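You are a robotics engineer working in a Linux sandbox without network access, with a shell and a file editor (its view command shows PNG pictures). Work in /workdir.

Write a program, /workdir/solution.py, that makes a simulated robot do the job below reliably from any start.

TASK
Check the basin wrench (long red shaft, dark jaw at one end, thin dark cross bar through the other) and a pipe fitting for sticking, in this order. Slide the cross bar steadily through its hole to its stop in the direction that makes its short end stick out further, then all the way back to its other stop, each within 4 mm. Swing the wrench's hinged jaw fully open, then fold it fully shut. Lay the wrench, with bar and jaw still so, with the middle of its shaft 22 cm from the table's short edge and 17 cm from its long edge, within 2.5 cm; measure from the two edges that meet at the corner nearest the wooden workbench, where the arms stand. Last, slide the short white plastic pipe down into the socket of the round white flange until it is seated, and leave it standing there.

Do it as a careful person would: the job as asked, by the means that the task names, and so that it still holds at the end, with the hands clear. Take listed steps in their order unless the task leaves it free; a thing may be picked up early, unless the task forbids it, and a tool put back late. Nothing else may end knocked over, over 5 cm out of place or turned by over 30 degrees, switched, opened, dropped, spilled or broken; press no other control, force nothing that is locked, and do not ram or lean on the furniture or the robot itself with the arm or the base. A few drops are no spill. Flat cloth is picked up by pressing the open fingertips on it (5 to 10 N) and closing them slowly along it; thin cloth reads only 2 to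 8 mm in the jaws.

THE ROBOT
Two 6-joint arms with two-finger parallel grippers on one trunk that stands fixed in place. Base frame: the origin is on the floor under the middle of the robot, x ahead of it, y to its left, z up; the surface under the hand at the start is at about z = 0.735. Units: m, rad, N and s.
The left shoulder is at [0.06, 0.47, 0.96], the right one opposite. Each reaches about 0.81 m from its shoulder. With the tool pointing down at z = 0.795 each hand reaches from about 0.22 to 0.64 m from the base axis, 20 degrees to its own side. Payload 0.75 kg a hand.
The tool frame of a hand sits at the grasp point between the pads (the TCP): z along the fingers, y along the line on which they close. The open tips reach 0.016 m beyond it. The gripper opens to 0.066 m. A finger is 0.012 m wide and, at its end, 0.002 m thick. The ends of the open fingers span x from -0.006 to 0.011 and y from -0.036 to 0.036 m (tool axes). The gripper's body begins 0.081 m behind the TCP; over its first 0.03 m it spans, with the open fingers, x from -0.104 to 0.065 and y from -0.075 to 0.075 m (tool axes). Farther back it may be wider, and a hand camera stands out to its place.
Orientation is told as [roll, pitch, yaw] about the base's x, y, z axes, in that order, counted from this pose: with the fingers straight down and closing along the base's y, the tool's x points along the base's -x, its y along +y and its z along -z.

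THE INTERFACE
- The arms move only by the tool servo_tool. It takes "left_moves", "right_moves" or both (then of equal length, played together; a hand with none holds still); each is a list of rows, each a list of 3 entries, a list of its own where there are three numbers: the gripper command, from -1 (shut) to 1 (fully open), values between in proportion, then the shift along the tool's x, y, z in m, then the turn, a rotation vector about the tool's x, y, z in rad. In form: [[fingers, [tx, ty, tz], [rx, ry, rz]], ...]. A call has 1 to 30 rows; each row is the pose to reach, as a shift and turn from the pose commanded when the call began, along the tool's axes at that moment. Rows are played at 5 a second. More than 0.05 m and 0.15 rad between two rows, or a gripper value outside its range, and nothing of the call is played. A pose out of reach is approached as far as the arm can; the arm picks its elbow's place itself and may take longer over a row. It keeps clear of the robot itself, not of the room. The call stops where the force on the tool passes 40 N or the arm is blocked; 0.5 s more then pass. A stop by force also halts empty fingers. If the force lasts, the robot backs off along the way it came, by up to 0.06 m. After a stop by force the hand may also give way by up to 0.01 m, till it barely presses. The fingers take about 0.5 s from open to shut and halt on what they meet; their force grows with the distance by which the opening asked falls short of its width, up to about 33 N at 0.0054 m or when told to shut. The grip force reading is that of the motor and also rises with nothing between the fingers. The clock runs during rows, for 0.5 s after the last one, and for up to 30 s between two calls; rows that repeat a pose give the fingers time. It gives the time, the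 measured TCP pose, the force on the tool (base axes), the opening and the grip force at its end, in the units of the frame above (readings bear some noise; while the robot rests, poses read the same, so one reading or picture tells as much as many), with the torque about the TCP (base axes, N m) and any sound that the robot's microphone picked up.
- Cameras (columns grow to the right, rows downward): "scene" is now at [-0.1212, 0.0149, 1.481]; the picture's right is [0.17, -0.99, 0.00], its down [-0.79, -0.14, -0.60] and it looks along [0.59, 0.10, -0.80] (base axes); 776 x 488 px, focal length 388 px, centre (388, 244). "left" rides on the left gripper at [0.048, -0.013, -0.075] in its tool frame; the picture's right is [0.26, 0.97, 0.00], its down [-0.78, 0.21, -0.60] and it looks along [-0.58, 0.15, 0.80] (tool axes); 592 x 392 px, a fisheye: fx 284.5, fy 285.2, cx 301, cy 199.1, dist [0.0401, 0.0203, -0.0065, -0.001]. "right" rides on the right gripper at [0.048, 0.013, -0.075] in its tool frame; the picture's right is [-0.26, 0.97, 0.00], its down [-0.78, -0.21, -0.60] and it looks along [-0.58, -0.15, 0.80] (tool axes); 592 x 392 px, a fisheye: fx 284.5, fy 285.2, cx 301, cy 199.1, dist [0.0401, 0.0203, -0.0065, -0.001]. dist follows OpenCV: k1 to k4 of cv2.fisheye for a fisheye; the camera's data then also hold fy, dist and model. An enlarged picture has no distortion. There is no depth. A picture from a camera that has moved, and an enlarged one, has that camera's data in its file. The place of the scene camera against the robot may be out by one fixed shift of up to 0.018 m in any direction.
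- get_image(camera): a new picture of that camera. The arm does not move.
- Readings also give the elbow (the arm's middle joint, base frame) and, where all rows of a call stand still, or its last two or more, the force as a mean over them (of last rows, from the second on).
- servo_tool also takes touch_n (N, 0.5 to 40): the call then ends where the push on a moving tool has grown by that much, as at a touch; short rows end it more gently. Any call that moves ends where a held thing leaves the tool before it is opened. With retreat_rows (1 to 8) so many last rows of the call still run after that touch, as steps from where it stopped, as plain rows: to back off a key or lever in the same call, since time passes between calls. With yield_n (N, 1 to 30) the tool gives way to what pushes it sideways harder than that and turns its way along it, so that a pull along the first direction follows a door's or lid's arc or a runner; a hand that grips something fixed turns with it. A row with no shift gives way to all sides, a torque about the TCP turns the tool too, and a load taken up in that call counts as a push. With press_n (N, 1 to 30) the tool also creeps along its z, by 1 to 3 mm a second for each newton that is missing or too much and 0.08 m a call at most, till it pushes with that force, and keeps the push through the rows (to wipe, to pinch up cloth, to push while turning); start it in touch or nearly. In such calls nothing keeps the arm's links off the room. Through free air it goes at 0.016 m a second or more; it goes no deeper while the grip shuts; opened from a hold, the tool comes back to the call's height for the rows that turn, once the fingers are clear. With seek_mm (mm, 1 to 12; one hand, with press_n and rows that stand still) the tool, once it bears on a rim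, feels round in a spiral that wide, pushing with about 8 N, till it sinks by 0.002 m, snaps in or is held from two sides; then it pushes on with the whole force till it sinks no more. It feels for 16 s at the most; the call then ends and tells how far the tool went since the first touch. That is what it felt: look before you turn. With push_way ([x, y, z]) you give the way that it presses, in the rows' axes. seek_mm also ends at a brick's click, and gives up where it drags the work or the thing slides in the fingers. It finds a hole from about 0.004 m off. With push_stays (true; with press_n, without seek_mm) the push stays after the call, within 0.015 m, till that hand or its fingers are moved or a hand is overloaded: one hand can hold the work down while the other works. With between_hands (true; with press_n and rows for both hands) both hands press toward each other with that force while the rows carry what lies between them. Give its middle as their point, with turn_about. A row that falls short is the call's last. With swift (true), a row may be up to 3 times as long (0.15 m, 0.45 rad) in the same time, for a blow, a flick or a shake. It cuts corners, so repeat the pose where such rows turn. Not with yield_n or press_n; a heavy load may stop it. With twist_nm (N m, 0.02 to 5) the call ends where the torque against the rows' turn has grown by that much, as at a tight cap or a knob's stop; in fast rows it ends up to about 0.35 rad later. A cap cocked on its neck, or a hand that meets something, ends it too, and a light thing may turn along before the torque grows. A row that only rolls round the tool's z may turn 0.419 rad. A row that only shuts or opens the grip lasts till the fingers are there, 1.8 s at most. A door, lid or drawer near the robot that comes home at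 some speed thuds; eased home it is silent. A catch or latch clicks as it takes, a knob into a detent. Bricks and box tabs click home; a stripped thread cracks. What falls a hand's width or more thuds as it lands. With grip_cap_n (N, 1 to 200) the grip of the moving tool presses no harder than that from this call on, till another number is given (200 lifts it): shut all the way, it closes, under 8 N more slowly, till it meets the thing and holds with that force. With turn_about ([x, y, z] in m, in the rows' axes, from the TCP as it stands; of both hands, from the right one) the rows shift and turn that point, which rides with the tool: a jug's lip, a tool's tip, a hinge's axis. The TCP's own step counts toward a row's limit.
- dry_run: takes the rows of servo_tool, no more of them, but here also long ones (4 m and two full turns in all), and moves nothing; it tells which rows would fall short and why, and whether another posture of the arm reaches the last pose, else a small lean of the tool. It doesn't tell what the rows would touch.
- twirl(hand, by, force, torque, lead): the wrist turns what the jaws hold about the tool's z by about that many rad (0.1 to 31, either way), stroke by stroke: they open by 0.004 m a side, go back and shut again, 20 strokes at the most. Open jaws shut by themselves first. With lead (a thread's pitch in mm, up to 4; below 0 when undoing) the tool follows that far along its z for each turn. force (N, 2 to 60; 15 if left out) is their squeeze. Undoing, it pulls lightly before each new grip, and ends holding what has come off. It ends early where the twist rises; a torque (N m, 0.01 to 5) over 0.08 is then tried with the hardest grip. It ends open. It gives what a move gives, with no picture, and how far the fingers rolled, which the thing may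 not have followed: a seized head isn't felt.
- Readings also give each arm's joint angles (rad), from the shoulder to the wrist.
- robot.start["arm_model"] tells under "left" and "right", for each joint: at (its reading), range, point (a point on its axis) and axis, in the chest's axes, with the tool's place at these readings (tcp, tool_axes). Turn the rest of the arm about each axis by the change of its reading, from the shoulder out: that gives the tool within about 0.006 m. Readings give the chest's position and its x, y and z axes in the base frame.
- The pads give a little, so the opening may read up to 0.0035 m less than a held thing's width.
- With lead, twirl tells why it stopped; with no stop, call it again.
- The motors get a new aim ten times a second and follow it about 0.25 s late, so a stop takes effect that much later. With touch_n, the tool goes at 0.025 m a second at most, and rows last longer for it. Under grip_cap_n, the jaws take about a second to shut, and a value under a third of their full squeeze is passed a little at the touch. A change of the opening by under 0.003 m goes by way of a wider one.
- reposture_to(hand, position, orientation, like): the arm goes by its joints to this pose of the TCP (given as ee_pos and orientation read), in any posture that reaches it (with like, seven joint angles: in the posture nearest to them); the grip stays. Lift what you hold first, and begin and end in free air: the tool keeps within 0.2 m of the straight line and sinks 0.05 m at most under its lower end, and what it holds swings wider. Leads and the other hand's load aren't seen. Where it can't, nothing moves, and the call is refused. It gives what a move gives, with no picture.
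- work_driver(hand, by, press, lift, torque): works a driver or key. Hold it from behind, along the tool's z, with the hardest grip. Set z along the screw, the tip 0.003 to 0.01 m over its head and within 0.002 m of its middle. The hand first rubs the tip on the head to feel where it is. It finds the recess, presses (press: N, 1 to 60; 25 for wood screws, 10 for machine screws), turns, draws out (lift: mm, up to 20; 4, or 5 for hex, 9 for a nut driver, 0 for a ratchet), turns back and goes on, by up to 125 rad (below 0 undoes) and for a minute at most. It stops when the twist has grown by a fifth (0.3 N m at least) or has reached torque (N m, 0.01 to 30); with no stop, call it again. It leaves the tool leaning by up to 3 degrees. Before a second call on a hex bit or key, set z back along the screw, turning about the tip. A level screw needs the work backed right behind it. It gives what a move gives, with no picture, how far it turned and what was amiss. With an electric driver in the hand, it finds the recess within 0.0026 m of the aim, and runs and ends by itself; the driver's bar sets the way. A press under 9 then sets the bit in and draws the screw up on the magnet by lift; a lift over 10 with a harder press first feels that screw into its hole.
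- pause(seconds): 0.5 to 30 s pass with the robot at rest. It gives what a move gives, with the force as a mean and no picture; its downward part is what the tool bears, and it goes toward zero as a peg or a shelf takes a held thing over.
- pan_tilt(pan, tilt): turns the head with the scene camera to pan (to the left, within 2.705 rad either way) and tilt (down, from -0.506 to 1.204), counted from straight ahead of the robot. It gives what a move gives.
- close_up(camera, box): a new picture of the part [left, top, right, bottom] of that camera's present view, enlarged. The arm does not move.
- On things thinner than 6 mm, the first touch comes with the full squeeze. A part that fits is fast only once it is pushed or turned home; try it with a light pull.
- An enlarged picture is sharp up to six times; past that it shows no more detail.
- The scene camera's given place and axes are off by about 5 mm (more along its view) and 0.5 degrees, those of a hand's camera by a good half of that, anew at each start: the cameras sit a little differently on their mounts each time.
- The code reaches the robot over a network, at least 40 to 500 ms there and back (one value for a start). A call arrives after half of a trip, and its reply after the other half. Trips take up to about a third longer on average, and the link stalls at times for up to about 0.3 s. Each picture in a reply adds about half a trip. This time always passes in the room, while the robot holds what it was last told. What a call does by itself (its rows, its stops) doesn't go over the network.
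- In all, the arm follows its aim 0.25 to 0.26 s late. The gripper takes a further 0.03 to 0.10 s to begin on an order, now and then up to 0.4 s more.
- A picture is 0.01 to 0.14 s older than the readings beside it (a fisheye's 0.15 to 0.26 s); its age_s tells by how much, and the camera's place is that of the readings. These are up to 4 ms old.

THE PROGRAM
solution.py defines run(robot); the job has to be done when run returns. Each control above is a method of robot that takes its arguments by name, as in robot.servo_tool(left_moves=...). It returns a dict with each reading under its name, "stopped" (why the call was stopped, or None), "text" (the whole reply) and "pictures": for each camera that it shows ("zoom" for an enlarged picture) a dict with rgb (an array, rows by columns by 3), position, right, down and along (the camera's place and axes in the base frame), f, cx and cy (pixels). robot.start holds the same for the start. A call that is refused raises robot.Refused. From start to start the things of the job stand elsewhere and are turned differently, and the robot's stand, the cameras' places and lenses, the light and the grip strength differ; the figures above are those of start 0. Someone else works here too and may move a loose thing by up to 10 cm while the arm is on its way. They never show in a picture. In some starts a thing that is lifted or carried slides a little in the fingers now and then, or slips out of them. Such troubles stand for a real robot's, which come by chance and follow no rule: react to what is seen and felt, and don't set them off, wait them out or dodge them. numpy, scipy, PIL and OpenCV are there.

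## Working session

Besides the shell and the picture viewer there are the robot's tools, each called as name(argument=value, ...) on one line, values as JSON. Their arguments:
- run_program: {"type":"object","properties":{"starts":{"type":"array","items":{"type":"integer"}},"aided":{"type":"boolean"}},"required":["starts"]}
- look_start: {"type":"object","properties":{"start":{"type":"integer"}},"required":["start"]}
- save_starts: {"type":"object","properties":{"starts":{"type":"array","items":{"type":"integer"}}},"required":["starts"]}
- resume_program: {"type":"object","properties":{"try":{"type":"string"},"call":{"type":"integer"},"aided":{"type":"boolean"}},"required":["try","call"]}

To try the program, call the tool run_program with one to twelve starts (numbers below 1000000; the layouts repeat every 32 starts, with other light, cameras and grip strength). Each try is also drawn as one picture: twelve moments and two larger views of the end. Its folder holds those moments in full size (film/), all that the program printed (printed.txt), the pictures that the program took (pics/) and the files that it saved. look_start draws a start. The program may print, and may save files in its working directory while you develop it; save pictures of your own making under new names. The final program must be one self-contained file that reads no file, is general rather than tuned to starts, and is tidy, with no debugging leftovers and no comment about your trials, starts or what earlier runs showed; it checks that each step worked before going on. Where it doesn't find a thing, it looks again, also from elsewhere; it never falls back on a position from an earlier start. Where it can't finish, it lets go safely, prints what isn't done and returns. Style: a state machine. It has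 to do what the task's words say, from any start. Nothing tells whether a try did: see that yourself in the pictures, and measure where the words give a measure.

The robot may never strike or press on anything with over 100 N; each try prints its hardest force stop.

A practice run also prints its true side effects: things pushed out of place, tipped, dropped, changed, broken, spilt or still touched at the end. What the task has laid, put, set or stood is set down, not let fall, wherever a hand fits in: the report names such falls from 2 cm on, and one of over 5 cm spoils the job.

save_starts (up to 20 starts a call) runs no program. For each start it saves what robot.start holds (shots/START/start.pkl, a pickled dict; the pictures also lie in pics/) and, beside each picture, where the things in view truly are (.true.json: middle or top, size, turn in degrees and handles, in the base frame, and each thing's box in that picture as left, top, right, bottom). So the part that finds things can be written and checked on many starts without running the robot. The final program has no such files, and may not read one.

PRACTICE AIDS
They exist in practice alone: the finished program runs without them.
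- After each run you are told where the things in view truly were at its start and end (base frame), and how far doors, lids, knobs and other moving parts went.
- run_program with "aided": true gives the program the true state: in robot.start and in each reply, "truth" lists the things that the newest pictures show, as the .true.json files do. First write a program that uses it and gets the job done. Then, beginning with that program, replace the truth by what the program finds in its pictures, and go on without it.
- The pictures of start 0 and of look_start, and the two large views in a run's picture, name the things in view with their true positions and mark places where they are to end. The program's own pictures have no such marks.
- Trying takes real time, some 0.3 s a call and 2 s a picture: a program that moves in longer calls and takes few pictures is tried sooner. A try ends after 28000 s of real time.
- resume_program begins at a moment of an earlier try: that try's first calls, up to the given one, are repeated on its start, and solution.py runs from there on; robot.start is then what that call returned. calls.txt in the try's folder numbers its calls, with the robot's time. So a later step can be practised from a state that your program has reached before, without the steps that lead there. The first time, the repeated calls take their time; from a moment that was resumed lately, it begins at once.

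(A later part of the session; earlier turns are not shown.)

```bash
cd /workdir; wc -l src/*; cat src/g_job.py
```

```text
   182 src/a_geo.py
   140 src/b_fit.py
   341 src/c_arm.py
   346 src/d_things.py
   172 src/e_bench.py
   251 src/f_plan.py
   526 src/g_job.py
    63 src/z_dev.py
  2021 total
# ---------------------------------------------------------------- the job

CALIBRATION_VIEWS = [(0.24, 0, 0, 0), (0.24, 0.9, -0.3, 0), (0.26, 1.2, -0.2, -0.35), (0.22, 0.3, -0.5, 0.3), (0.28, -0.3, 0, -0.3),
                     (0.24, -1.0, -0.2, 0.3), (0.22, -0.8, -0.4, 0), (0.26, 0, -0.6, 0)]
CAMERA_LIFTS = (0, 0.016, -0.016, 0.032, -0.032)
SLACK = {SLIDE: 0.002, ANGLE: np.radians(3)}
BAR_OVERSHOOT, JAW_OVERSHOOT = 0.011, np.radians(4)
BAR_PRESS, TOUCH = 9.0, 3.5
GOAL_SLACK = 0.016
FLANGE_LEEWAY = 0.04
PIPE_BOX = (120, 0, 480, 340)
ENTRY_SHORT, ENTRY_STEP, ENTRY_WEAVE, ENTRY_DEPTH = 0.004, 0.002, 0.03, 0.003
TRIES = 7


class Job:
    """A state machine: each state does a piece of work and returns the next state."""

    def __init__(self, robot):
        self.robot = robot
        self.arms = [Arm(robot, side) for side in ('left', 'right')]
        self.bench = Bench(robot)
        self.wrench, self.flange, self.pipe = self.bench.things
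        self.planner = Planner(self.bench, [])
        self.steps = {self.slide_bar_out: 'slide the cross bar out to its stop',
                      self.slide_bar_back: 'slide the cross bar back to its other stop',
                      self.swing_jaw: 'swing the jaw open and fold it shut',
                      self.lay_wrench: 'lay the wrench at its place',
                      self.check_wrench: 'check that the bar and the jaw have stayed at their stops',
                      self.seat_pipe: 'seat the pipe in the flange'}
        self.done = set()
        self.visits = collections.Counter()
        self.out = list(self.arms)
        self.in_hand = self.held_pipe = self.socket = None
        self.flange_home = None
        self.pipe_may_stand = False

    def run(self):
        self.run_from(self.set_up)  # dev
    def run_from(self, state):  # dev
        state = self.set_up  # final
        while state is not None:
            checkpoint(self, state.__name__)  # dev
            self.visits[state] += 1
            if self.visits[state] > TRIES * (4 if state in (self.survey, self.recover) else 1):
                state = self.give_up
            log('==', state.__name__, report(self.robot))  # dev
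            try:
                state = state()
                save_kept()  # dev
            except (Trouble, self.robot.Refused) as trouble:
                print('Trouble:', trouble)
                save_kept()  # dev
                state = self.recover

    def next_step(self):
        return next((step for step in self.steps if step not in self.done), self.check_all)

    def finish(self, step):
        self.done.add(step)
        self.planner.tried.clear()

    # ------------------------------------------------------------ states

    def set_up(self):
        """Finds the table, the wrench and its goal; each try looks another way."""
        bench = self.bench
        self.park()
        bench.find_table((0.0, 0.3, -0.3)[(self.visits[self.set_up] - 1) % 3])
        tiles = bench.tiles()
        if not any(bench.find(self.wrench, bench.lifted(tiles, lift), bench.middles, 0.25) for lift in CAMERA_LIFTS):
            raise Trouble('the wrench is not found')
        bench.find_goal(tiles)
        bench.find(self.flange, tiles, bench.middles, 0.25)
        return self.calibrate

    def calibrate(self):
        """Calibrates the arms that reach the work, and lines them up with the scene camera by the things that both see."""
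        bench = self.bench
        for arm in self.arms:
            if arm in self.planner.arms or norm((bench.goal - arm.shoulder)[:2]) > 0.7:
                continue
            marks = [(thing, thing.x) for thing in (self.wrench, self.flange) if bench.confirm(thing)]
            target = (bench.goal + self.wrench.x[:3]) / 2
            poses = [arm.viewpoint(target, *view) for view in CALIBRATION_VIEWS]
            views = [self.look_from(arm, T) for T in poses if T is not None]
            self.park()
            if len(views) < 6 or not arm.calibrate(views):
                raise Trouble('the %s arm could not be calibrated' % arm.side)
            self.line_up(arm, views, [thing for thing, x in marks if bench.confirm(thing) and norm((thing.x - x)[:2]) < 0.003])
            self.planner.arms.append(arm)
        return self.survey

    def survey(self):
        """Finds where everything lies now."""
        bench = self.bench
        self.park()
        tiles = bench.tiles()
        for thing in bench.things:
            if thing is self.pipe and self.pipe_may_stand and self.pipe_stands():
                continue
            if not bench.confirm(thing) and not (bench.find(thing, tiles, bench.middles, 0.25) and bench.confirm(thing)):
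                self.sweep(thing)
        if self.flange_home is None or norm((self.flange.x - self.flange_home)[:2]) > FLANGE_LEEWAY + 0.008:
            self.flange_home = self.flange.x
        bench.map_clutter(tiles)
        return self.next_step()

    def slide_bar_out(self):
        return self.slide_bar(self.slide_bar_out, BAR_TRAVEL, BAR_TRAVEL + BAR_OVERSHOOT)

    def slide_bar_back(self):
        return self.slide_bar(self.slide_bar_back, 0.0, -BAR_OVERSHOOT)

    def swing_jaw(self):
        """Swings the jaw to its open stop and back in one grip, for it does not stay open by itself."""
        wrench = self.wrench
        plan = self.plan_with_room(lambda x: self.planner.swinging(x, JAW_TRAVEL + JAW_OVERSHOOT))
        arm, T = plan.arm, self.grasp(plan)
        self.in_hand = None
        arm.follow(jaw_stroke(wrench.x, T, JAW_TRAVEL + JAW_OVERSHOOT), free=False)
        log('   stroke', arm.width, report(self.robot))  # dev
        wrench.x[ANGLE] = JAW_TRAVEL
        seen = wrench.track([arm.look()]) or self.bench.confirm(wrench)
        wrench.x[ANGLE] = wrap(yaw_of(arm.pose @ inv(plan.hold)) - wrench.x[3])
        log('   open', seen, np.degrees(wrench.x[ANGLE]).round(1), report(self.robot))  # dev
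        opened = seen and self.holds(plan) and wrench.x[ANGLE] > JAW_TRAVEL - SLACK[ANGLE]
        arm.follow(jaw_stroke(wrench.x, arm.pose, -JAW_OVERSHOOT), free=False)
        log('   stroke', arm.width, report(self.robot))  # dev
        if self.ends_at(plan, ANGLE, 0.0) and opened:
            self.finish(self.swing_jaw)
        return self.next_step()

    def lay_wrench(self):
        """Clears the wrench's place of the pipe and the flange, then carries it there."""
        planner, wrench, flange, pipe = self.planner, self.wrench, self.flange, self.pipe
        self.plan_with_room(planner.lifting)
        _, berth = planner.berth(self.flange_home)
        if berth is None:
            raise Trouble('the wrench cannot be carried to its place')
        log('berth', round(_, 2), ((berth[:2] - self.bench.goal[:2]) * 1000).round(), np.degrees(berth[3]).round())  # dev
        taken = wrench.discs(berth) + [0, 0, 0, 0.006]
        moves = [(wrench, berth)]
        if disc_gap(flange.discs(top=False), taken) < -0.002:
            options = planner.places(flange, self.flange_home, FLANGE_LEEWAY, 0.004, 0)
            moves.insert(0, (flange, planner.free_place(flange, options, taken, but=(wrench, pipe), margin=0)[1]))
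            taken = np.vstack([taken, flange.discs(moves[0][1])])
        if disc_gap(pipe.discs(top=False), taken) < 0.002:
            moves.insert(0, (pipe, self.pipe_place(taken)[1]))
        for thing, target in moves:
            self.carry(thing, target)
        self.finish(self.lay_wrench)
        return self.check_wrench

    def check_wrench(self):
        """Makes sure of the wrench's place, and that the bar and the jaw have stayed at their stops."""
        wrench = self.wrench
        self.park()
        if not self.bench.confirm(wrench):
            raise Trouble('the wrench is not where it was laid')
        if not self.wrench_lies_right():
            self.done.discard(self.lay_wrench)
        for j, step, point in ((SLIDE, self.slide_bar_back, (-0.115, -0.005, 0)), (ANGLE, self.swing_jaw, (0.13, -0.01, 0))):
            slack = SLACK[j] * (1.0 if self.visits[self.check_wrench] == 1 else 1.5)
            if not (wrench.seen[j] and wrench.x[j] < slack):
                self.inspect(apply(wrench.pose, point), j)
            if wrench.x[j] > slack:
                self.done -= {step, self.lay_wrench}
        if self.lay_wrench in self.done:
            self.finish(self.check_wrench)
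        return self.survey

    def seat_pipe(self):
        """Takes up the pipe, from a better place if need be, and turns it upright by the socket."""
        planner, pipe = self.planner, self.pipe
        plan = planner.seating_cost()(pipe.x)
        if plan.cost > 2.0:
            cost, place = self.pipe_place(np.zeros((0, 4)))
            if cost < plan.cost - 0.5:
                self.carry(pipe, place)
                return self.seat_pipe
        arm = plan.arm
        self.grasp(plan)
        _, T = planner.seat(arm, plan.hold)
        self.held_pipe, self.socket = held_frame(inv(plan.hold), T), self.flange.x[:3]
        arm.go(self.over(arm.pose), 0.007)
        self.pipe_may_stand = True
        self.turn_pipe(arm, past_socket(T))
        return self.find_socket

    def find_socket(self):
        """Looks at the held pipe, and at the socket past it."""
        arm = self.in_hand[0].arm
        arm.go(past_socket(self.hung(arm, PLATE_TOP)), 0.006)
        view = arm.look(PIPE_BOX)
        self.sight_pipe(arm, view)
        self.socket = self.sight_socket(arm, view, 1.25)
        log('   off', ((self.pipe_end(arm) - self.socket - Z * BOSS_TOP) * 1000).round(1), report(self.robot).split('|', 3)[-1])  # dev
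        keep('insert', [view], G=self.held_pipe, tool=arm.pose, socket=self.socket, mount=arm.mount, first=True)  # dev
        return self.enter_socket

    def enter_socket(self):
        """Dips the low edge of the tilted pipe into the socket, and weaves on toward the far wall till the whole end drops in."""
        arm = self.in_hand[0].arm
        for height in (0.015, 0.007, 0.003, 0):
            arm.go(self.hung(arm, BOSS_TOP + height, ENTRY_TILT, ENTRY_SHORT), 0.004, free=height > 0.005)
        for stage in range(5):
            arm.follow([self.hung(arm, BOSS_TOP - ENTRY_DEPTH - 0.0008 * s, ENTRY_TILT, ENTRY_SHORT - s * ENTRY_STEP)
                        @ frame(turn(Z * ENTRY_WEAVE * np.sin(2 * np.pi * s))) for s in stage + np.linspace(0, 1, 9)], free=False)
            log('   weave', ((self.pipe_end(arm) - self.socket - Z * BOSS_TOP) * 1000).round(1), report(self.robot).split('|', 3)[-1])  # dev
            if self.pipe_end(arm)[2] < self.socket[2] + BOSS_TOP - ENTRY_DEPTH:
                break
        self.socket = np.r_[self.pipe_end(arm)[:2], self.socket[2]]
        return self.push_home

    def push_home(self):
        """Sets the pipe upright, slides it down till it bears on its seat, and lets go."""
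        arm = self.in_hand[0].arm
        arm.go(self.hung(arm, BOSS_TOP - 0.01), 0.002, free=False)
        for height, push, slack in ((BOSS_TOP - 0.014, 0, 0.007), (PLATE_TOP, 0.005, 0.005)):
            T = self.hung(arm, height)
            arm.go(raised(T, -push), 0.002, free=False)
            log('   in', (gap(T, arm.pose) * 1000).round(1), report(self.robot))  # dev
            if arm.pose[2, 3] > T[2, 3] + slack:
                arm.go(raised(arm.pose, 0.04), 0.004)
                return self.find_socket
        socket = self.sight_socket(arm, arm.look(PIPE_BOX), 1.1)
        if norm((socket - self.pipe_end(arm))[:2]) > 0.008:
            raise Trouble('the pipe is not in the socket')
        self.flange.x = np.r_[socket[:2], self.flange.x[2:]]
        self.let_go(arm, 0.045, -arm.pose[:3, 2])
        arm.go(raised(arm.pose, 0.07))
        return self.check_all

    def check_all(self):
        """With the hands clear, makes sure that everything holds."""
        self.park()
        if not self.pipe_stands():
            raise Trouble('the pipe is not seated')
        if not (self.bench.confirm(self.wrench) and self.wrench_lies_right()):
            self.done.discard(self.check_wrench)
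            raise Trouble('the wrench is not at its place')
        print('The job is done.')

    def recover(self):
        self.free_hands()
        if self.bench.goal is None:
            return self.set_up
        return self.survey if self.visits[self.survey] else self.calibrate

    def give_up(self):
        try:
            self.free_hands()
            self.park()
        except (Trouble, self.robot.Refused) as trouble:
            print('Trouble:', trouble)
        print('Not done:', '; '.join(text for step, text in self.steps.items() if step not in self.done) or 'the last check')

    # ------------------------------------------------------------ looking

    def look_from(self, arm, T):
        self.bring(arm, T)
        return arm.look()

    def line_up(self, arm, views, things):
        """Shifts and turns an arm's frame so that it has these things where the scene camera has them."""
        for thing in things:
            keep('track', views, name=thing.name, x=thing.x, radius=0.06)  # dev
            seen = thing.in_depth(views, 0.06)
            if seen is not None:
                arm.base = flat_frame(*thing.x[:3], thing.x[3] - seen[3]) @ frame(p=-seen[:3])
                log('lined up', arm.side, thing.name, ((thing.x - seen)[:4] * 1000).round(1))  # dev
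                return
        raise Trouble('the %s arm could not be lined up with the scene camera' % arm.side)

    def sweep(self, thing):
        """Looks for a thing with the hands' cameras, all over the table within reach, the nearest places first."""
        bench = self.bench
        targets = [bench.goal + (dx, dy, 0) for dx in (-0.17, 0, 0.17) for dy in np.arange(-2, 3) * 0.17]
        for target in sorted(targets, key=lambda p: norm((p - thing.x[:3])[:2])):
            arm = min(self.planner.arms, key=lambda a: norm(a.shoulder - target))
            T = arm.viewpoint(target, 0.25) if bench.table.inside(target) > -0.03 else None
            if T is not None and bench.find(thing, [self.look_from(arm, T)], [target], 0.14):
                return
        raise Trouble('the %s is not found' % thing.name)

    def inspect(self, point, j):
        """Measures the bar or the jaw from close by."""
        wrench = self.wrench
        options = [(arm.cost([T]) + (arm not in self.out), arm, T) for arm in self.planner.arms for yaw in (0, 0.7, -0.7)
                   for T in [arm.viewpoint(point, 0.19, yaw)] if T is not None]
        for _, arm, T in sorted(options, key=first_of)[:3]:
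            if wrench.track([self.look_from(arm, T)]) and wrench.seen[j]:
                return
        raise Trouble('the wrench is unclear')

    def wrench_lies_right(self):
        log('off goal', ((self.wrench.x[:2] - self.bench.goal[:2]) * 1000).round(1))  # dev
        return norm(self.wrench.x[:2] - self.bench.goal[:2]) < GOAL_SLACK

    def pipe_stands(self):
        """Tells, and keeps in mind, whether the scene camera shows the pipe seated."""
        flange = self.flange
        view = self.bench.look(flange.x, 0.14)
        keep('stands', [view], x=flange.x)  # dev
        self.done.discard(self.seat_pipe)
        for dx, dy in itertools.product((0, -0.006, 0.006), repeat=2):
            fit = Fit([view], STANDING, standing_poses, np.r_[flange.x[:2] + (dx, dy), 0, 0, 0], STANDING_SPREAD, flange.reaches)
            log('   stands', (fit.x * 1000).round(1), [round(float(fit.support(b)), 2) for b in range(3)])  # dev
            if fit.support(0) > 0.5 and fit.support(2) > 0.85 and abs(fit.x[2]) < 0.003:
                self.done.add(self.seat_pipe)
                self.pipe.x = np.r_[fit.x[:2], self.pipe.x[2:]]
                return True
        return False

    # ------------------------------------------------------------ moving

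    def bring(self, arm, T):
        """Takes an empty hand to a pose, with the other arm out of the way."""
        self.park(but=arm)
        far = arm not in self.out
        self.out = [arm]
        arm.travel(T, 0.22 if far else 0.14 if self.pipe_may_stand else TALL_CLUTTER + 0.005)

    def park(self, but=None):
        for arm in [arm for arm in self.out if arm is not but]:
            arm.travel(frame(DOWN, (0.3, np.sign(arm.shoulder[1]) * 0.55, 1.05)), 0.25)
            self.out.remove(arm)

    def approach(self, plan):
        """Hovers over a grip till the hand's camera shows that the thing lies still under it. Gives the grip's pose."""
        if plan.arm is None:
            raise Trouble('no hand can take a grip that is needed')
        arm, thing = plan.arm, plan.thing
        T = thing.poses(thing.x)[plan.part] @ plan.hold
        log('plan', thing.name, plan.part, round(plan.cost, 2), arm.side, np.degrees(arm.joint_path([T])[0]).round())  # dev
        self.planner.tried.append((arm, T))
        for _ in range(5):
            if not thing.track([self.look_from(arm, raised(T, HOVER))]):
                thing.missed()
                raise Trouble('the %s is not where it was' % thing.name)
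            last, T = T, thing.poses(thing.x)[plan.part] @ plan.hold
            if norm(gap(last, T)[:3]) < 0.005:
                return T
        raise Trouble('the %s does not lie still' % thing.name)

    def grasp(self, plan):
        """Comes down on a grip, eases off the table if the fingertips bear on it, and shuts them. Gives the pose of the grip as taken."""
        arm, T = plan.arm, self.approach(plan)
        arm.grip(plan.grip.opening)
        arm.go(raised(T, 0.03))
        bearings = []
        for height in (0.02, 0.01, 0):
            bearings.append(arm.bearing)
            arm.go(raised(T, height), 0.005, free=height > 0)
            if arm.pose[2, 3] - T[2, 3] > height + 0.003:
                arm.go(raised(T, height - 0.001), free=False)
            log('   down', (gap(raised(T, height), arm.pose) * 1000).round(1))  # dev
            if arm.pose[2, 3] - T[2, 3] > height + 0.0045:
                raise Trouble('the fingers came down on something')
        if arm.bearing > np.mean(bearings) + TOUCH:
            log('   touch', bearings, arm.bearing)  # dev
            arm.go(raised(T, arm.pose[2, 3] - T[2, 3] + 0.0015))
        arm.grip(0)
        log('   held', arm.width, (gap(T, arm.pose) * 1000).round(1), report(self.robot))  # dev
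        if not self.holds(plan):
            plan.thing.missed()
            raise Trouble('the fingers missed the %s' % plan.thing.name)
        self.in_hand = plan, raised(T, arm.pose[2, 3] - T[2, 3])
        return self.in_hand[1]

    def let_go(self, arm, opening, way=Z):
        arm.relax()
        arm.grip(opening)
        self.in_hand = None
        arm.go(shifted(arm.pose, way * HOVER), 0.012)
        arm.grip(OPEN)

    def holds(self, plan):
        return abs(plan.arm.width - plan.grip.width) < 0.004

    def slide_bar(self, step, stop, beyond):
        """Slides the bar against a stop in one even stroke, pressing it down lightly so that the wrench stays put."""
        wrench = self.wrench
        plan = self.plan_with_room(lambda x: self.planner.sliding(x, beyond))
        T = self.grasp(plan)
        self.in_hand = None
        pressed = raised(T, -plan.arm.give(BAR_PRESS))
        log('   press', round(plan.arm.give(BAR_PRESS) * 1000, 1))  # dev
        plan.arm.follow([pressed] * 2 + bar_stroke(wrench.x, pressed, beyond), free=False)
        log('   stroke', (gap(bar_stroke(wrench.x, T, beyond)[-1], plan.arm.pose) * 1000).round(1), plan.arm.width, report(self.robot))  # dev
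        if self.ends_at(plan, SLIDE, stop):
            self.finish(step)
        return self.next_step()

    def ends_at(self, plan, j, stop):
        """Lets go of the bar or the jaw, and tells whether it is seen at this stop."""
        wrench, point = self.wrench, plan.arm.pose[:3, 3]
        wrench.x[j] = stop
        self.let_go(plan.arm, plan.grip.opening)
        if not (wrench.track([plan.arm.look()]) and wrench.seen[j]):
            self.inspect(point, j)
        return (wrench.x[j] > stop - SLACK[j]) if stop else (wrench.x[j] < SLACK[j])

    def plan_with_room(self, plan_at):
        """The plan for some work on the wrench. Where that is cramped, it is first carried to a better place, well off its goal."""
        wrench, planner = self.wrench, self.planner
        plan = plan_at(wrench.x)
        if plan.cost > 1.8:
            options = [x for x in planner.places(wrench, wrench.x, 0.2, 0.02, 0.7) if norm(x[:2] - self.bench.goal[:2]) > 0.045]
            cost, place = planner.free_place(wrench, options, np.zeros((0, 4)), lambda x: plan_at(x).cost,
                                             lambda x: 0.4 * planner.swinging(x, JAW_TRAVEL).cost, lambda x: 0.3 * planner.lifting(x).cost)
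            log('room', round(plan.cost, 2), round(cost, 2), place)  # dev
            if cost < plan.cost - 0.2:
                self.carry(wrench, place)
                return plan_at(wrench.x)
        return plan

    def pipe_place(self, avoid):
        seating = self.planner.seating_cost()
        options = self.planner.places(self.pipe, self.pipe.x, 0.26, 0.02, 1.5)
        return self.planner.free_place(self.pipe, options, avoid, lambda x: seating(x).cost)

    def carry(self, thing, target):
        """Carries a thing low over the table and sets it down."""
        if target is None:
            raise Trouble('there is no place for the %s' % thing.name)
        plan = self.planner.carrying(thing, target)
        arm, T = plan.arm, self.grasp(plan)
        _, lift = self.planner.passage(thing, target, self.planner.passages(thing, target), arm, T)
        way = carried(thing, target, T, 0.01 if lift else 0.004, 0.05)
        E = way[-1]
        if lift:
            arm.weight = thing.weight
            arm.go(raised(T, LOW_LIFT), 0.005)
            log('   lifted', lift, (gap(raised(T, LOW_LIFT), arm.pose) * 1000).round(1), report(self.robot))  # dev
            if arm.pose[2, 3] < T[2, 3] + LOW_LIFT / 2:
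                arm.strength = arm.moment(arm.q + arm.zero, thing.weight) - 0.4
                raise Trouble('the %s is too heavy at this reach' % thing.name)
            arm.go(raised(T, lift), 0.006)
        arm.follow([raised(P, lift) for P in way], free=lift > 0)
        log('   carried', (gap(raised(E, lift), arm.pose) * 1000).round(1), arm.width, report(self.robot))  # dev
        if norm(gap(raised(E, lift), arm.pose)[:2]) > 0.012 or not self.holds(plan):
            self.planner.blocked.append((thing, lift))
            raise Trouble('the %s caught on something' % thing.name)
        self.in_hand = plan, E
        arm.go(raised(E, min(lift, 0.007)), 0.004, free=lift > 0)
        arm.go(raised(E, -0.002), 0.0025, free=False)
        log('   set', (gap(E, arm.pose) * 1000).round(1), report(self.robot))  # dev
        self.let_go(arm, plan.grip.opening)
        thing.x = np.r_[target[:4], thing.x[4:]]
        if not thing.track([arm.look()]):
            raise Trouble('the %s is not where it was set down' % thing.name)

    def over(self, T):
        """The pose above a grip of the lying pipe from which it can be turned upright."""
        return raised(T, max(0.035, self.bench.headroom(apply(T @ self.held_pipe, PIPE_SKIN)).max()))

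    def turn_pipe(self, arm, T):
        arm.travel(T, 0.045, apply(self.held_pipe, PIPE_SKIN), self.bench.headroom)

    def pipe_end(self, arm):
        return apply(arm.pose @ self.held_pipe, X * PIPE_LENGTH / 2)

    def hung(self, arm, height, tilt=0.0, short=0.0):
        """The tool's pose at which the held pipe's lower end is at this height over the flange's origin.
        The pipe may lean away from the hand, and its end fall short of the middle."""
        T, ahead = arm.pose, heading(arm.pose)
        T = frame(turn(np.cross(Z, ahead) * tilt) @ turn(np.cross((T @ self.held_pipe)[:3, 0], -Z)) @ T[:3, :3], T[:3, 3])
        return shifted(T, self.socket + Z * height - ahead * short - apply(T @ self.held_pipe, X * PIPE_LENGTH / 2))

    def sight_pipe(self, arm, view):
        """Corrects the pipe's pose in the tool's frame. The pads centre it, but it may have slid or tipped between them."""
        view = copy.copy(view)
        view.pose, view.features = arm.mount, edge_features(view.rgb, 0.5)

        def poses(x):
            return [self.held_pipe @ frame(turn([0, x[3], x[4]]), x[:3])]

        def fit(along, tilt, play):
            return Fit([view], Pipe.bodies, poses, [along, 0, 0, tilt, 0], [0.003, 0.0006, 0.002, play, 0.01], FINE_REACHES[1:])

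        firm = [fit(along, 0, 0) for along in np.arange(-7, 8) * 0.002]
        tipped = [fit(along, tilt, 0.03) for along in np.arange(-4, 5) * 0.003 for tilt in (0.05, -0.05, 0.15, -0.15, 0.25, -0.25)]
        best = max(firm + tipped, key=lambda f: f.support() - 0.4 * abs(f.x[3]) - 3 * abs(f.x[0]))
        log('   pipe', (best.x * 1000).round(1), round(float(best.support()), 2))  # dev
        if best.support() < 0.55 or not self.holds(self.in_hand[0]):
            raise Trouble('the pipe is not in the fingers as it should be')
        self.held_pipe = poses(best.x * [1, 0, 1, 1, 0])[0]

    def sight_socket(self, arm, view, least):
        """The flange's place, as this hand sees it past the pipe. Its plate and its boss must have this much support together."""
        flange, pipe_pose = self.flange, view.pose @ inv(arm.mount) @ self.held_pipe
        fit = max((Fit([view], flange.bodies + [Pipe.bodies[0][:1]], lambda x: flange.poses(np.r_[x, 0]) + [pipe_pose],
                       self.socket + (dx, dy, 0), (0.005, 0.005, 0.002), FINE_REACHES)
                   for dx, dy in itertools.product(np.arange(-2, 3) * 0.005, repeat=2)), key=lambda f: f.support(0) + f.support(1))
        log('   socket', ((fit.x - self.socket) * 1000).round(1), [round(float(fit.support(b)), 2) for b in range(2)])  # dev
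        if fit.support(0) + fit.support(1) < least:
            raise Trouble('the flange is not where it was')
        return fit.x

    def free_hands(self):
        """Sets down what a hand holds, opens the fingers and lifts them clear."""
        held, self.in_hand = self.in_hand, None
        if held is not None and held[0].arm.width > held[0].grip.width - 0.004:
            plan, T = held
            arm = plan.arm
            if plan.thing is self.pipe and (arm.pose @ inv(plan.hold))[2, 2] < 0.8:
                arm.go(raised(arm.pose, 0.04), 0.005)
                self.turn_pipe(arm, self.over(T))
            arm.go(raised(T, max(0.0, arm.pose[2, 3] - T[2, 3])), 0.01)
            arm.go(T, 0.003, free=False)
        for arm in self.out:
            if arm.fingers < 1:
                self.let_go(arm, max(arm.width + 0.015, 0.03))


def held_frame(G, T):
    """The held pipe's pose in the tool's frame, with +x toward the end that is down at the tool's pose T, and y along the tool's."""
    axis = G[:3, 0] * -np.sign((T @ G)[2, 0])
    return frame(np.array([axis, Y, np.cross(axis, Y)]).T, G[:3, 3])


def run(robot):
    robot = Spy(robot)  # dev
    Job(robot).run()
```

```bash
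cd /workdir; cat src/d_things.py src/b_fit.py
```

```text
# ---------------------------------------------------------------- the things

class Chart:
    """A view as seen from above, to try a thing at all places of a square at once."""

    def __init__(self, view, thing, middle, radius):
        self.view, self.thing, self.middle = view, thing, np.array(middle[:2])
        self.n, self.pad = int(radius / thing.cell), int(thing.size / thing.cell) + 4
        self.layers, self.answers = {}, {}

    def layer(self, level):
        if level not in self.layers:
            rgb, shown = self.view.from_above(self.middle, self.n + self.pad, self.thing.cell, TABLE + 0.008 * level + 0.001)
            features = edge_features(rgb)
            slopes = [cv2.Sobel(features, cv2.CV_32F, dx, 1 - dx) / 8 for dx in (1, 0)]
            self.layers[level] = shown, *slopes, self.thing.paint(cv2.blur(rgb, (3, 3)), self.view.white)
        return self.layers[level]

    def answer(self, level, kind, way):
        """Where there is an edge of this kind that faces this way; with no kind, where the colour suits."""
        if (level, kind, way) not in self.answers:
            shown, gx, gy, value = self.layer(level)
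            if kind is not None:
                gx, gy = gx[..., kind], gy[..., kind]
                slope = gx ** 2 + gy ** 2 + 1e-6
                facing = -(gx * np.cos(way * np.pi / 12) + gy * np.sin(way * np.pi / 12)) / np.sqrt(slope)
                value = (facing if kind == PALE else np.maximum(facing, 0)) ** 10 * slope / (1 + slope)
            self.answers[level, kind, way] = np.dstack([value * shown, shown]).astype(np.float32)
        return self.answers[level, kind, way]

    def tally(self, points, kinds=None, angles=0.0):
        """The mean answer at these points, for each shift of them; it fades where too few of them are in view."""
        size = 2 * self.n + 1
        cells = np.clip(np.round((points[:, :2] - self.middle) / self.thing.cell).astype(int) + self.pad, 0, 2 * self.pad)
        levels = np.round((points[:, 2] - TABLE) / 0.008).astype(int)
        ways = np.round(angles * 12 / np.pi).astype(int) % 24
        total = np.zeros((size, size, 2), np.float32)
        for r, c, *key in np.broadcast(cells[:, 1], cells[:, 0], levels, kinds, ways):
            total += self.answer(*key)[r:r + size, c:c + size]
        return total[..., 0] / np.maximum(total[..., 1], max(0.55 * total[self.n, self.n, 1], 0.2 * len(points)))


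class Thing:
    """A thing that lies flat; x holds its x, y, z and yaw, and whatever else of it can move."""

    cell = 0.002
    reaches = (0.006, 0.003, 0.002, 0.001)
    period = 2 * np.pi
    weight = 0.0

    def __init__(self):
        self.x = np.array(self.rest, float)
        self.placed = False
        self.misses = []

    def poses(self, x):
        return [flat_frame(*x[:4])] * len(self.bodies)

    @property
    def pose(self):
        return flat_frame(*self.x[:4])

    def paint(self, rgb, white):
        """How well colours suit the thing, from 0 to 1."""
        L = np.log(rgb + 6.0) - np.log(white + 6.0)
        return np.clip((L.mean(-1) + 1.5) / 0.5, 0, 1) * np.clip((0.55 - np.ptp(L, axis=-1)) / 0.2, 0, 1)

    def likeness(self, chart, poses):
        """How much each place of a chart looks like the thing, from 0 to 1."""
        view = chart.view
        samples = outline(view, self.bodies, poses)
        samples = samples[::1 + len(samples) // 130]
        points = placed(samples, poses)
        along = view.hit(view.project(placed(samples, poses, 0.001)), points[:, 2]) - points
        edges = chart.tally(points, samples[:, 7].astype(int), np.arctan2(along[:, 0], -along[:, 1]))
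        return edges * chart.tally(apply(poses[0], self.core)) ** 2

    def search(self, view, middle, radius, swing=np.pi, count=4, allowed=None):
        """Rough places within a square where a picture looks like the thing, the best first, each with its likeness."""
        chart = Chart(view, self, middle, radius)
        step = 1.6 * self.cell / self.size
        n = int(min(swing, self.period / 2) / step + 0.5)
        yaws = self.x[3] + np.arange(-n, n + 1) * step
        s = np.arange(-chart.n, chart.n + 1) * self.cell
        places = np.dstack(np.meshgrid(middle[0] + s, middle[1] + s))
        best, turns = np.zeros((2, len(s), len(s)))
        for yaw in yaws:
            score = self.likeness(chart, self.poses(np.r_[middle[:2], self.x[2], yaw, self.x[4:]]))
            turns[score > best] = yaw
            best = np.maximum(best, score)
        if allowed is not None:
            best *= allowed(places, turns)
        found = []
        for _ in range(count):
            r, c = np.unravel_index(best.argmax(), best.shape)
            found.append((best[r, c], np.r_[places[r, c], self.x[2], turns[r, c], self.x[4:]]))
            cv2.circle(best, (int(c), int(r)), 2 if radius < 0.05 else 6, 0, -1)
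        return found

    def fit(self, views, guess, reaches=None):
        return Fit(views, self.bodies, self.poses, guess, self.spread, reaches or self.reaches)

    def merit(self, view, fit):
        return fit.support()

    def sightings(self, views, *square, **options):
        """Fits to the views from the places that a search of the first one gives, the best first, each with its score."""
        found = [(likeness, self.fit(views, x)) for likeness, x in self.search(views[0], *square, **options) if likeness > 0.02]
        return sorted(((likeness * self.merit(views[0], fit), fit) for likeness, fit in found), key=first_of, reverse=True)

    def adopt(self, views, fit):
        self.x = fit.x

    def track(self, views):
        """Looks for the thing near its last place. Tells whether it is there."""
        keep('track', views, name=self.name, x=self.x, radius=0.025)  # dev
        found = self.sightings(views, self.x, 0.025, 0.25) + self.sightings(views, self.x, 0.005, 0.03, count=1)
        fits = [(self.merit(views[0], fit), fit) for score, fit in found if score > 0.45 * self.least_score]
        merit, fit = max(fits, key=first_of, default=(0, None))
        log('   track', self.name, [(round(float(score), 2), round(float(fit.support()), 2), ((fit.x - self.x)[:4] * 1000).round().tolist()) for score, fit in sorted(found, key=lambda f: -f[1].support())[:1]])  # dev
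        if merit > self.least_support:
            self.adopt(views, fit)
        return merit > self.least_support

    def in_depth(self, views, radius):
        """Its place, with the height, as views from several sides have it; None if they don't show it."""
        fits = []
        for height in (0, -0.005, 0.005):
            trial = copy.copy(self)
            trial.x = np.r_[self.x[:2], self.x[2] + height, self.x[3:]]
            fits += [Fit(views, self.bodies, self.poses, fit.x, np.r_[self.spread[:2], 0.005, self.spread[3:]], self.reaches)
                     for _, fit in trial.sightings(views, trial.x, radius, 0.12, count=2)[:1]]
        best = max(fits, key=Fit.support, default=None)
        log('   depth', [(round(float(f.support()), 2), round((f.x[2] - self.x[2]) * 1000, 1)) for f in fits])  # dev
        return best.x if best and best.support() > self.least_support else None

    def missed(self):
        self.misses.append(self.x)
        self.placed = not self.refuted(self.x)

    def refuted(self, x):
        """Whether a hand has twice failed to find it there."""
        return sum(norm(x[:2] - miss[:2]) < 0.02 for miss in self.misses) > 1

    def discs(self, x=None, top=True):
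        """The room that it takes, as rows of x, y, the height of its top or bottom, and a radius."""
        poses = self.poses(self.x if x is None else x)
        return np.vstack([np.c_[apply(T, d[:, :3])[:, :2], TABLE + d[:, 2] * top, d[:, 3]] for T, d in zip(poses, self.room)])


def spots(a, b, height, radius, n=1):
    return np.c_[np.linspace(a, b, n), np.full(n, height), np.full(n, radius)]


SLIDE, ANGLE = 4, 5
SHAFT_RADIUS = 0.0088
BAR_TRAVEL = 0.030
BAR_LINE = np.array([[-0.1210, -0.0218], [-0.1231, -0.0064], [-0.1238, 0.0166], [-0.1248, 0.0346],
                     [-0.1277, 0.0546], [-0.1341, 0.0766], [-0.1432, 0.1002]])
CAP_LENGTH = 0.0047
JAW_TRAVEL = np.radians(60)
JAW_PIVOT = np.array([0.1408, 0.0039, 0.001])


def wrench_bodies():
    line = np.c_[BAR_LINE, np.full(len(BAR_LINE), -0.001)]
    shaft = [(rod([-0.14, 0, -0.001], [0.126, 0, 0.001], SHAFT_RADIUS), RED, 0.003),
             (prism([(0.125, -0.0082), (0.1396, -0.0082), (0.1396, 0.0082), (0.125, 0.0082)], -0.01, 0.012), DARK, 0.0015)]
    bar = [(rod(a, b, 0.0043, 16), DARK, 0.002) for a, b in zip(line, line[1:])]
    bar.append((rod(line[0], line[0] + CAP_LENGTH * unit(line[0] - line[1]), 0.0063, 24), DARK, 0.001))
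    back = [(0.0008, 0.0122), (0.0109, 0.0082), (0.0121, -0.0307), (0.0026, -0.0399), (0.0002, -0.029)]
    hook = [(0.0026, -0.0399), (-0.0131, -0.0352), (-0.0142, -0.0196), (0.0002, -0.018)]
    jaw = [(prism(part, -0.0087, 0.0087), DARK, 0.0015) for part in (back, hook)]
    return [shaft, bar, jaw]


class Wrench(Thing):
    """Origin in the shaft's middle, x toward the jaw, y toward the bar's long end; the bar slides and the jaw turns."""

    name = 'basin wrench'
    size = 0.19
    cell = 0.003
    weight = 5.0
    rest = (0, 0, TABLE + 0.009, 0, 0.01, 0)
    spread = (0.01, 0.01, 0, 0.04, 0.01, 0.1)
    bodies = wrench_bodies()
    head = [bodies[0], [], bodies[2] + [(ring([0.0005, -0.0009, 0.0122], Z, 0.0039, 24), BRIGHT, 0.0007, Z)]]
    core = np.linspace([-0.13, 0, 0], [0.12, 0, 0], 26)
    room = [spots((-0.133, 0), (0.135, 0), 0.02, 0.01, 24),
            np.vstack([spots(a, b, 0.014, 0.006, 3)[:2] for a, b in zip(BAR_LINE, BAR_LINE[1:])] + [spots(BAR_LINE[-1], 0, 0.014, 0.006)]),
            spots((0.002, 0.002), (-0.001, -0.026), 0.02, 0.014, 3)]
    least_score, least_support = 0.26, 0.4
    seen = None

    def merit(self, view, fit):
        """The shaft alone fits anywhere along itself, so the bar or the jaw must fit too."""
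        return min(fit.support(), max(fit.support(1), fit.support(2)) - 0.04)

    def refined(self, views, fit):
        """The best fit with the bar and the jaw tried all along their ways. The shadow under the bar's cap passes for the cap,
        so a fit one cap further out wins if it is nearly as good."""
        for body, j, travel, low in ((1, SLIDE, BAR_TRAVEL, -0.25), (2, ANGLE, JAW_TRAVEL, -0.12)):
            if fit.support(body) > 0:
                starts = [np.where(np.arange(6) == j, value, fit.x) for value in np.linspace(0, travel, 5)]
                fit = max([fit] + [self.fit(views, x) for x in starts], key=lambda f: f.support() * (low < f.x[j] / travel < 1.12))
        further = self.fit(views, fit.x + CAP_LENGTH * (np.arange(6) == SLIDE), (0.0015, 0.001))
        return further if further.support() > fit.support() - 0.045 or fit.x[SLIDE] < -CAP_LENGTH / 2 else fit

    def head_fit(self, views, x):
        """A fit to the head alone, whose bright rivet pins the hinge. In the whole, an error of length passes for a turn of the jaw."""
        starts = [np.r_[apply(flat_frame(*x[:4]), X * along), x[3:5], x[5] + along * swing]
                  for along in np.arange(-2, 3) * 0.002 for swing in (-30, 30)]
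        return max((Fit(views, self.head, self.poses, start, (0.004, 0.004, 0, 0.01, 0, 0.1), FINE_REACHES[1:]) for start in starts),
                   key=lambda fit: fit.support(2))

    def adopt(self, views, fit):
        """A part that is not seen well stays as it was."""
        fit = self.refined(views, fit)
        head = self.head_fit(views, fit.x) if fit.support(2) > 0 else fit
        cap = apply(self.poses(fit.x)[1], [*BAR_LINE[0], 0])
        self.seen = {SLIDE: fit.support(1) > 0.5 and fit.doubt[SLIDE] < 0.001 and any(view.shows(cap) for view in views),
                     ANGLE: head.support(2) > 0.55 and head.doubt[ANGLE] < 0.02}
        log('   parts', [round(float(fit.support(b)), 2) for b in range(3)], (fit.doubt * 1000).round(1), 'slide', round(fit.x[4] * 1000, 1), 'jaw', round(np.degrees(fit.x[5]), 1), round(np.degrees(head.x[5]), 1), round(float(head.support(2)), 2))  # dev
        self.x = np.where([self.seen.get(j, True) for j in range(6)], np.r_[fit.x[:ANGLE], head.x[ANGLE]], self.x)

    def poses(self, x):
        T = flat_frame(*x[:4])
        return [T, T @ frame(p=-Y * x[4]), T @ frame(turn(Z * x[5]), JAW_PIVOT)]

    def paint(self, rgb, white):
        L = np.log(rgb + 6.0) - np.log(white + 6.0)
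        return np.clip((L[..., 0] - L[..., 1] - 0.15) / 0.25, 0, 1)


PIPE_LENGTH, PIPE_RADIUS = 0.110, 0.01065
PIPE_RIMS = (PIPE_RADIUS, PALE), (0.0079, DARK)
PIPE_SKIN = np.vstack([ring(X * x * PIPE_LENGTH, X, PIPE_RADIUS, 12) for x in np.linspace(-0.5, 0.5, 9)])


class Pipe(Thing):
    """Origin in its middle, x along it."""

    name = 'white pipe'
    size = 0.09
    period = np.pi
    rest = (0, 0, TABLE + PIPE_RADIUS, 0)
    spread = (0.01, 0.01, 0, 0.08)
    bodies = [[(rod(-X * PIPE_LENGTH / 2, X * PIPE_LENGTH / 2, PIPE_RADIUS), PALE, 0.002)]
              + [(ring(way * PIPE_LENGTH / 2, X, radius), kind, 0.0015, way) for way in (X, -X) for radius, kind in PIPE_RIMS]]
    core = np.array([(x, y, 0) for x in np.linspace(-0.04, 0.04, 7) for y in (-0.007, 0, 0.007)])
    room = [spots((-0.046, 0), (0.046, 0), 2 * PIPE_RADIUS, 0.012, 9)]
    least_score, least_support = 0.19, 0.62
    halo = np.array([(x, y, 0) for x in np.linspace(-0.05, 0.05, 6) for y in (-0.03, -0.02, 0.02, 0.03)])
    beyond = np.array([(x, y, 0) for x in (0.068, 0.075, 0.082) for y in (-0.012, -0.006, 0, 0.006, 0.012)])

    def likeness(self, chart, poses):
        """Its shading runs along it, and stops at its ends."""
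        grain, *ends = (chart.tally(apply(poses[0], points), PALE, yaw_of(poses[0]) + np.pi / 2)
                        for points in (self.core, self.beyond, -self.beyond))
        return super().likeness(chart, poses) * chart.tally(apply(poses[0], self.halo)) * grain * (1 - 0.8 * ends[0]) * (1 - 0.8 * ends[1])

    def fit(self, views, guess):
        """The best fit from places across it, for its shadow may pass for a part of it, and then along it, for its ends are faint."""
        def best(guess, shifts, reaches):
            starts = [np.r_[apply(flat_frame(*guess), shift), guess[3]] for shift in shifts]
            return max((Thing.fit(self, views, x, reaches) for x in starts), key=lambda fit: self.merit(views[0], fit))

        across = best(guess, np.outer([0, -0.011, 0.011], Y), self.reaches)
        return best(across.x, np.outer([0, -1, 1, -2, 2, -3, 3, -4, 4], X * 0.003), self.reaches[2:])

    def merit(self, view, fit):
        """Its shading runs smoothly round it, unless a hand's shadow lies on it; another thing within the outline makes a step."""
        if view.joints is not None:
            return fit.support()
        T, s = flat_frame(*fit.x), np.linspace(-0.8, 0.8, 17)
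        across = unit(np.cross(T[:3, 0], view.eye - T[:3, 3])) * PIPE_RADIUS
        points = apply(T, np.outer(np.linspace(-0.045, 0.045, 13), X))[:, None] + np.outer(s, across)
        uv, whole = view.project(points).astype(np.float32), view.shows(points).all(1)
        if whole.sum() < 3:
            return 0.0
        light = cv2.remap(view.features[..., BRIGHT], uv[..., 0], uv[..., 1], cv2.INTER_LINEAR)[whole]
        roughness = np.median(np.polyfit(s, light.T, 3, full=True)[1]) / len(s)
        return fit.support() / (1 + (roughness / 1.8) ** 2)


PLATE_RADIUS, PLATE_TOP = 0.045, 0.006
BOSS_RADIUS, BOSS_TOP, BORE_RADIUS = 0.0164, 0.032, 0.0116


class Flange(Thing):
    """Origin under its middle."""

    name = 'flange'
    size = 0.05
    period = 0.0
    rest = (0, 0, TABLE, 0)
    spread = (0.01, 0.01, 0, 0)
    bodies = [[(ring(Z * PLATE_TOP, Z, PLATE_RADIUS, 48), PALE, 0.003, Z)],
              [(rod(Z * PLATE_TOP, Z * BOSS_TOP, BOSS_RADIUS), PALE, 0.002),
               (ring(Z * BOSS_TOP, Z, BOSS_RADIUS), PALE, 0.002, Z),
               (ring(Z * BOSS_TOP, Z, BORE_RADIUS), PALE, 0.001, Z)]]
    core = ring(Z * PLATE_TOP, Z, 0.036, 16)
    room = [spots((0, 0), 0, PLATE_TOP, PLATE_RADIUS), spots((0, 0), 0, BOSS_TOP, BOSS_RADIUS)]
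    least_score, least_support = 0.3, 0.55


STANDING = Flange.bodies + [[(rod(Z * BOSS_TOP, Z * (PLATE_TOP + PIPE_LENGTH), PIPE_RADIUS), PALE, 0.004)]
                            + [(ring(Z * (PLATE_TOP + PIPE_LENGTH), Z, radius), kind, 0.001, Z) for radius, kind in PIPE_RIMS]]
STANDING_SPREAD = (0.01, 0.01, 0.005, 0.015, 0.015)


def standing_poses(x):
    """The flange at x[:2], and the pipe in it, x[2] above its seat and leaning by x[3:]."""
    T = flat_frame(x[0], x[1], TABLE, 0)
    return [T, T, T @ frame(turn([x[3], x[4], 0]), Z * x[2])]


TABLE_HALF = np.array([0.61, 0.30])
TABLE_CORNERS = np.array([[1, 1], [-1, 1], [-1, -1], [1, -1]])


class Table(Thing):
    """Origin in the middle of its top, x along its long edges."""

    name = 'table'
    size = 0.7
    cell = 0.014
    period = np.pi
    reaches = (0.04, 0.02, 0.01, 0.005)
    rest = (0, 0, TABLE, 0)
    spread = (0.03, 0.03, 0, 0.05)
    bodies = [[(np.vstack([ring([*(c * (TABLE_HALF - 0.055)), z], Z, r) for c in TABLE_CORNERS
                           for z, r in ((0, 0.045), (-0.003, 0.052), (-0.01, 0.055))]), BRIGHT, 0.008)]]
    core = np.array([(x, y, 0) for x in np.linspace(-0.56, 0.56, 9) for y in np.linspace(-0.26, 0.26, 5)])

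    def paint(self, rgb, white):
        """Anything but the brownish floor may be the table or lie on it."""
        L = np.log(rgb + 6.0) - np.log(white + 6.0)
        return 1 - np.clip((L[..., 0] - L[..., 2] - 0.15) / 0.1, 0, 1) * (L.mean(-1) > -1.2)

    def inside(self, points):
        """How far points lie within its edges."""
        local = (np.asarray(points)[..., :2] - self.x[:2]) @ self.pose[:2, :2]
        return (TABLE_HALF - np.abs(local)).min(-1)


# ---------------------------------------------------------------- fitting models to pictures

RED, DARK, PALE, BRIGHT = range(4)
FINE_REACHES = (0.004, 0.002, 0.001, 0.0005)


def edge_features(rgb, keenness=1.0):
    """Redness, darkness, faint and plain brightness, each in units of a clear edge's slope."""
    L = np.log(cv2.GaussianBlur(rgb.astype(np.float32), (0, 0), 1.0) + 6)
    light = L.mean(2)
    return np.dstack([(L[..., 0] - L[..., 1]) / 0.06, -light / 0.025, keenness * light / 0.006, light / 0.05])


def depth_in(hull, points):
    """How far 2D points lie inside a convex polygon (negative outside)."""
    e = unit(np.roll(hull, -1, 0) - hull)
    d = points[:, None] - hull
    return (e[:, 0] * d[..., 1] - e[:, 1] * d[..., 0]).min(1)


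def along_polygon(corners, step):
    sides = np.roll(corners, -1, 0) - corners
    ends = np.r_[0, np.cumsum(norm(sides))]
    s = np.arange(step / 2, ends[-1], step)
    i = np.searchsorted(ends, s, 'right') - 1
    tangents = unit(sides[i])
    return corners[i] + tangents * (s - ends[i])[:, None], tangents


def outline(view, bodies, poses):
    """Edge points as rows of body, point, tangent (in the body's frame) and kind.

    A body is a list of convex parts: corners, kind, spacing of edge points and, for a mere rim, the way it faces.
    Solid parts hide each other; a rim is hidden by later bodies alone."""
    hulls = []
    for b, (parts, T) in enumerate(zip(bodies, poses)):
        for corners, kind, step, *facing in parts:
            world = apply(T, corners)
            if facing and unit(view.eye - world[0]) @ T[:3, :3] @ facing[0] < 0.15:
                continue
            uv = view.project(world)
            i = cv2.convexHull(uv.astype(np.float32), returnPoints=False).ravel()
            if len(i) > 2:
                hulls.append((b, corners[i], uv[i], kind, step, not facing))
    rows = [np.zeros((0, 8))]
    for n, (b, corners, _, kind, step, solid) in enumerate(hulls):
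        points, tangents = along_polygon(corners, step)
        uv = view.project(apply(poses[b], points))
        ok = np.ones(len(uv), bool)
        for m, other in enumerate(hulls):
            if m != n and other[5] and (solid or other[0] > b):
                ok &= depth_in(other[2], uv) < -0.05
        rows.append(np.c_[np.full(len(uv), b), points, tangents, np.full(len(uv), kind)][ok])
    return np.vstack(rows)


def placed(samples, poses, ahead=0.0):
    world = np.empty((len(samples), 3))
    for b, T in enumerate(poses):
        mine = samples[:, 0] == b
        world[mine] = apply(T, samples[mine, 1:4] + ahead * samples[mine, 4:7])
    return world


def find_edges(view, samples, poses, reach):
    """For each edge point: pixel, normal, pixels per metre, and the offsets and strengths of nearby edges."""
    world = placed(samples, poses)
    uv = view.project(world)
    tangent = view.project(placed(samples, poses, 0.001)) - uv
    normal = unit(np.c_[tangent[:, 1], -tangent[:, 0]])
    scale = view.f / view.local(world)[:, 2]
    span = int(np.clip(reach * np.median(scale), 4, 90))
    steps = np.arange(-span - 5, span + 6)
    kind = samples[:, 7].astype(int)
    if view.features is None:
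        view.features = edge_features(view.rgb)
    profile = 0
    for k in np.linspace(-1, 1, 7):
        mid = uv + tangent * k * np.where(kind == RED, 4.0, 0.8)[:, None]
        q = (mid[:, None] + steps[:, None] * normal[:, None]).astype(np.float32)
        strip = cv2.remap(view.features, q[..., 0], q[..., 1], cv2.INTER_LINEAR, borderMode=cv2.BORDER_REPLICATE)
        profile = profile + strip[np.arange(len(uv)), :, kind] / 7
    slope = (profile[:, :-2] - profile[:, 2:]) / 2
    sharp = slope - cv2.filter2D(slope, -1, np.array([[0.5, 0, 0, 0, 0, 0, 0, 0, 0.5]]), borderType=cv2.BORDER_REPLICATE)
    slope = np.where((kind == PALE)[:, None], np.clip(sharp * np.sign(slope), 0, 2 * np.abs(slope)), slope)[:, 3:-3]
    a, b, c = slope[:, :-2], slope[:, 1:-1], slope[:, 2:]
    peak = (b > a) & (b >= c) & (b > 0.3)
    strength = np.where(peak, b * b / (1 + b * b), 0)
    offset = steps[5:-5] + np.where(peak, 0.5 * (a - c) / np.minimum(a - 2 * b + c, -1e-6), 0)
    best = np.argsort(-strength, 1)[:, :6]
    return uv, normal, scale, np.take_along_axis(offset, best, 1), np.take_along_axis(strength, best, 1)


class Fit:
    """Moves a model till its outline lies on the pictures' edges.

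    poses_of(x) gives the bodies' poses; spread tells how far each part of x may be from the guess."""

    def __init__(self, views, bodies, poses_of, guess, spread, reaches=(0.008, 0.004, 0.002)):
        guess, spread = np.array(guess, float), np.array(spread, float)
        free = np.flatnonzero(spread > 0)
        prior = np.diag(spread[free] ** -2.0)
        self.x, self.doubt = guess.copy(), spread.copy()
        self.samples, self.hit, self.glare = np.zeros((0, 8)), np.zeros(0), np.zeros(0)
        for reach in reaches:
            poses = poses_of(self.x)
            moved = [poses_of(self.x + 1e-5 * (np.arange(len(guess)) == j)) for j in free]
            rows = []
            marks = []  # dev
            for view in views:
                samples = outline(view, bodies, poses)
                samples = samples[view.shows(placed(samples, poses))]
                if len(samples):
                    uv, normal, scale, offset, strength = find_edges(view, samples, poses, reach)
                    J = np.stack([((view.project(placed(samples, m)) - uv) * normal).sum(1) / 1e-5 for m in moved], 1)
                    rows.append((J, offset, strength, scale, samples, view.glare(uv)))
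                    marks.append(np.c_[np.full(len(uv), views.index(view)), uv, normal])  # dev
            if not rows:
                return
            J, offset, strength, scale, self.samples, self.glare = (np.concatenate(c) for c in zip(*rows))
            self.marks = np.concatenate(marks)  # dev
            dx = np.zeros(len(free))
            for s in np.geomspace(reach / 2, max(reach / 10, 0.0002), 14):
                sigma = np.maximum(s * scale, 0.8)
                w = strength * np.exp(-0.5 * ((offset - (J @ dx)[:, None]) / sigma[:, None]) ** 2)
                w *= (0.3 / sigma ** 2 / (w.sum(1) + 0.15))[:, None]
                A = prior + J.T @ (J * w.sum(1)[:, None])
                dx = np.linalg.solve(A, J.T @ (w * offset).sum(1) + prior @ (guess - self.x)[free])
            self.x[free] += dx
            self.doubt[free] = np.sqrt(np.diag(np.linalg.inv(A)))
            near = np.abs(offset - (J @ dx)[:, None]) < np.maximum(0.0007 * scale, 1.5)[:, None]
            self.hit = (strength * near).max(1)

    def support(self, body=None, least=12):
        """The share of a body's outline that lies on edges; 0 if too little of it is in view. What is lost in glare counts for little."""
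        mine = np.ones(len(self.hit), bool) if body is None else self.samples[:, 0] == body
        count = (1 - 0.75 * self.glare * (1 - self.hit))[mine].sum()
        return self.hit[mine].sum() / max(count, least) if mine.sum() >= least / 2 else 0.0
```

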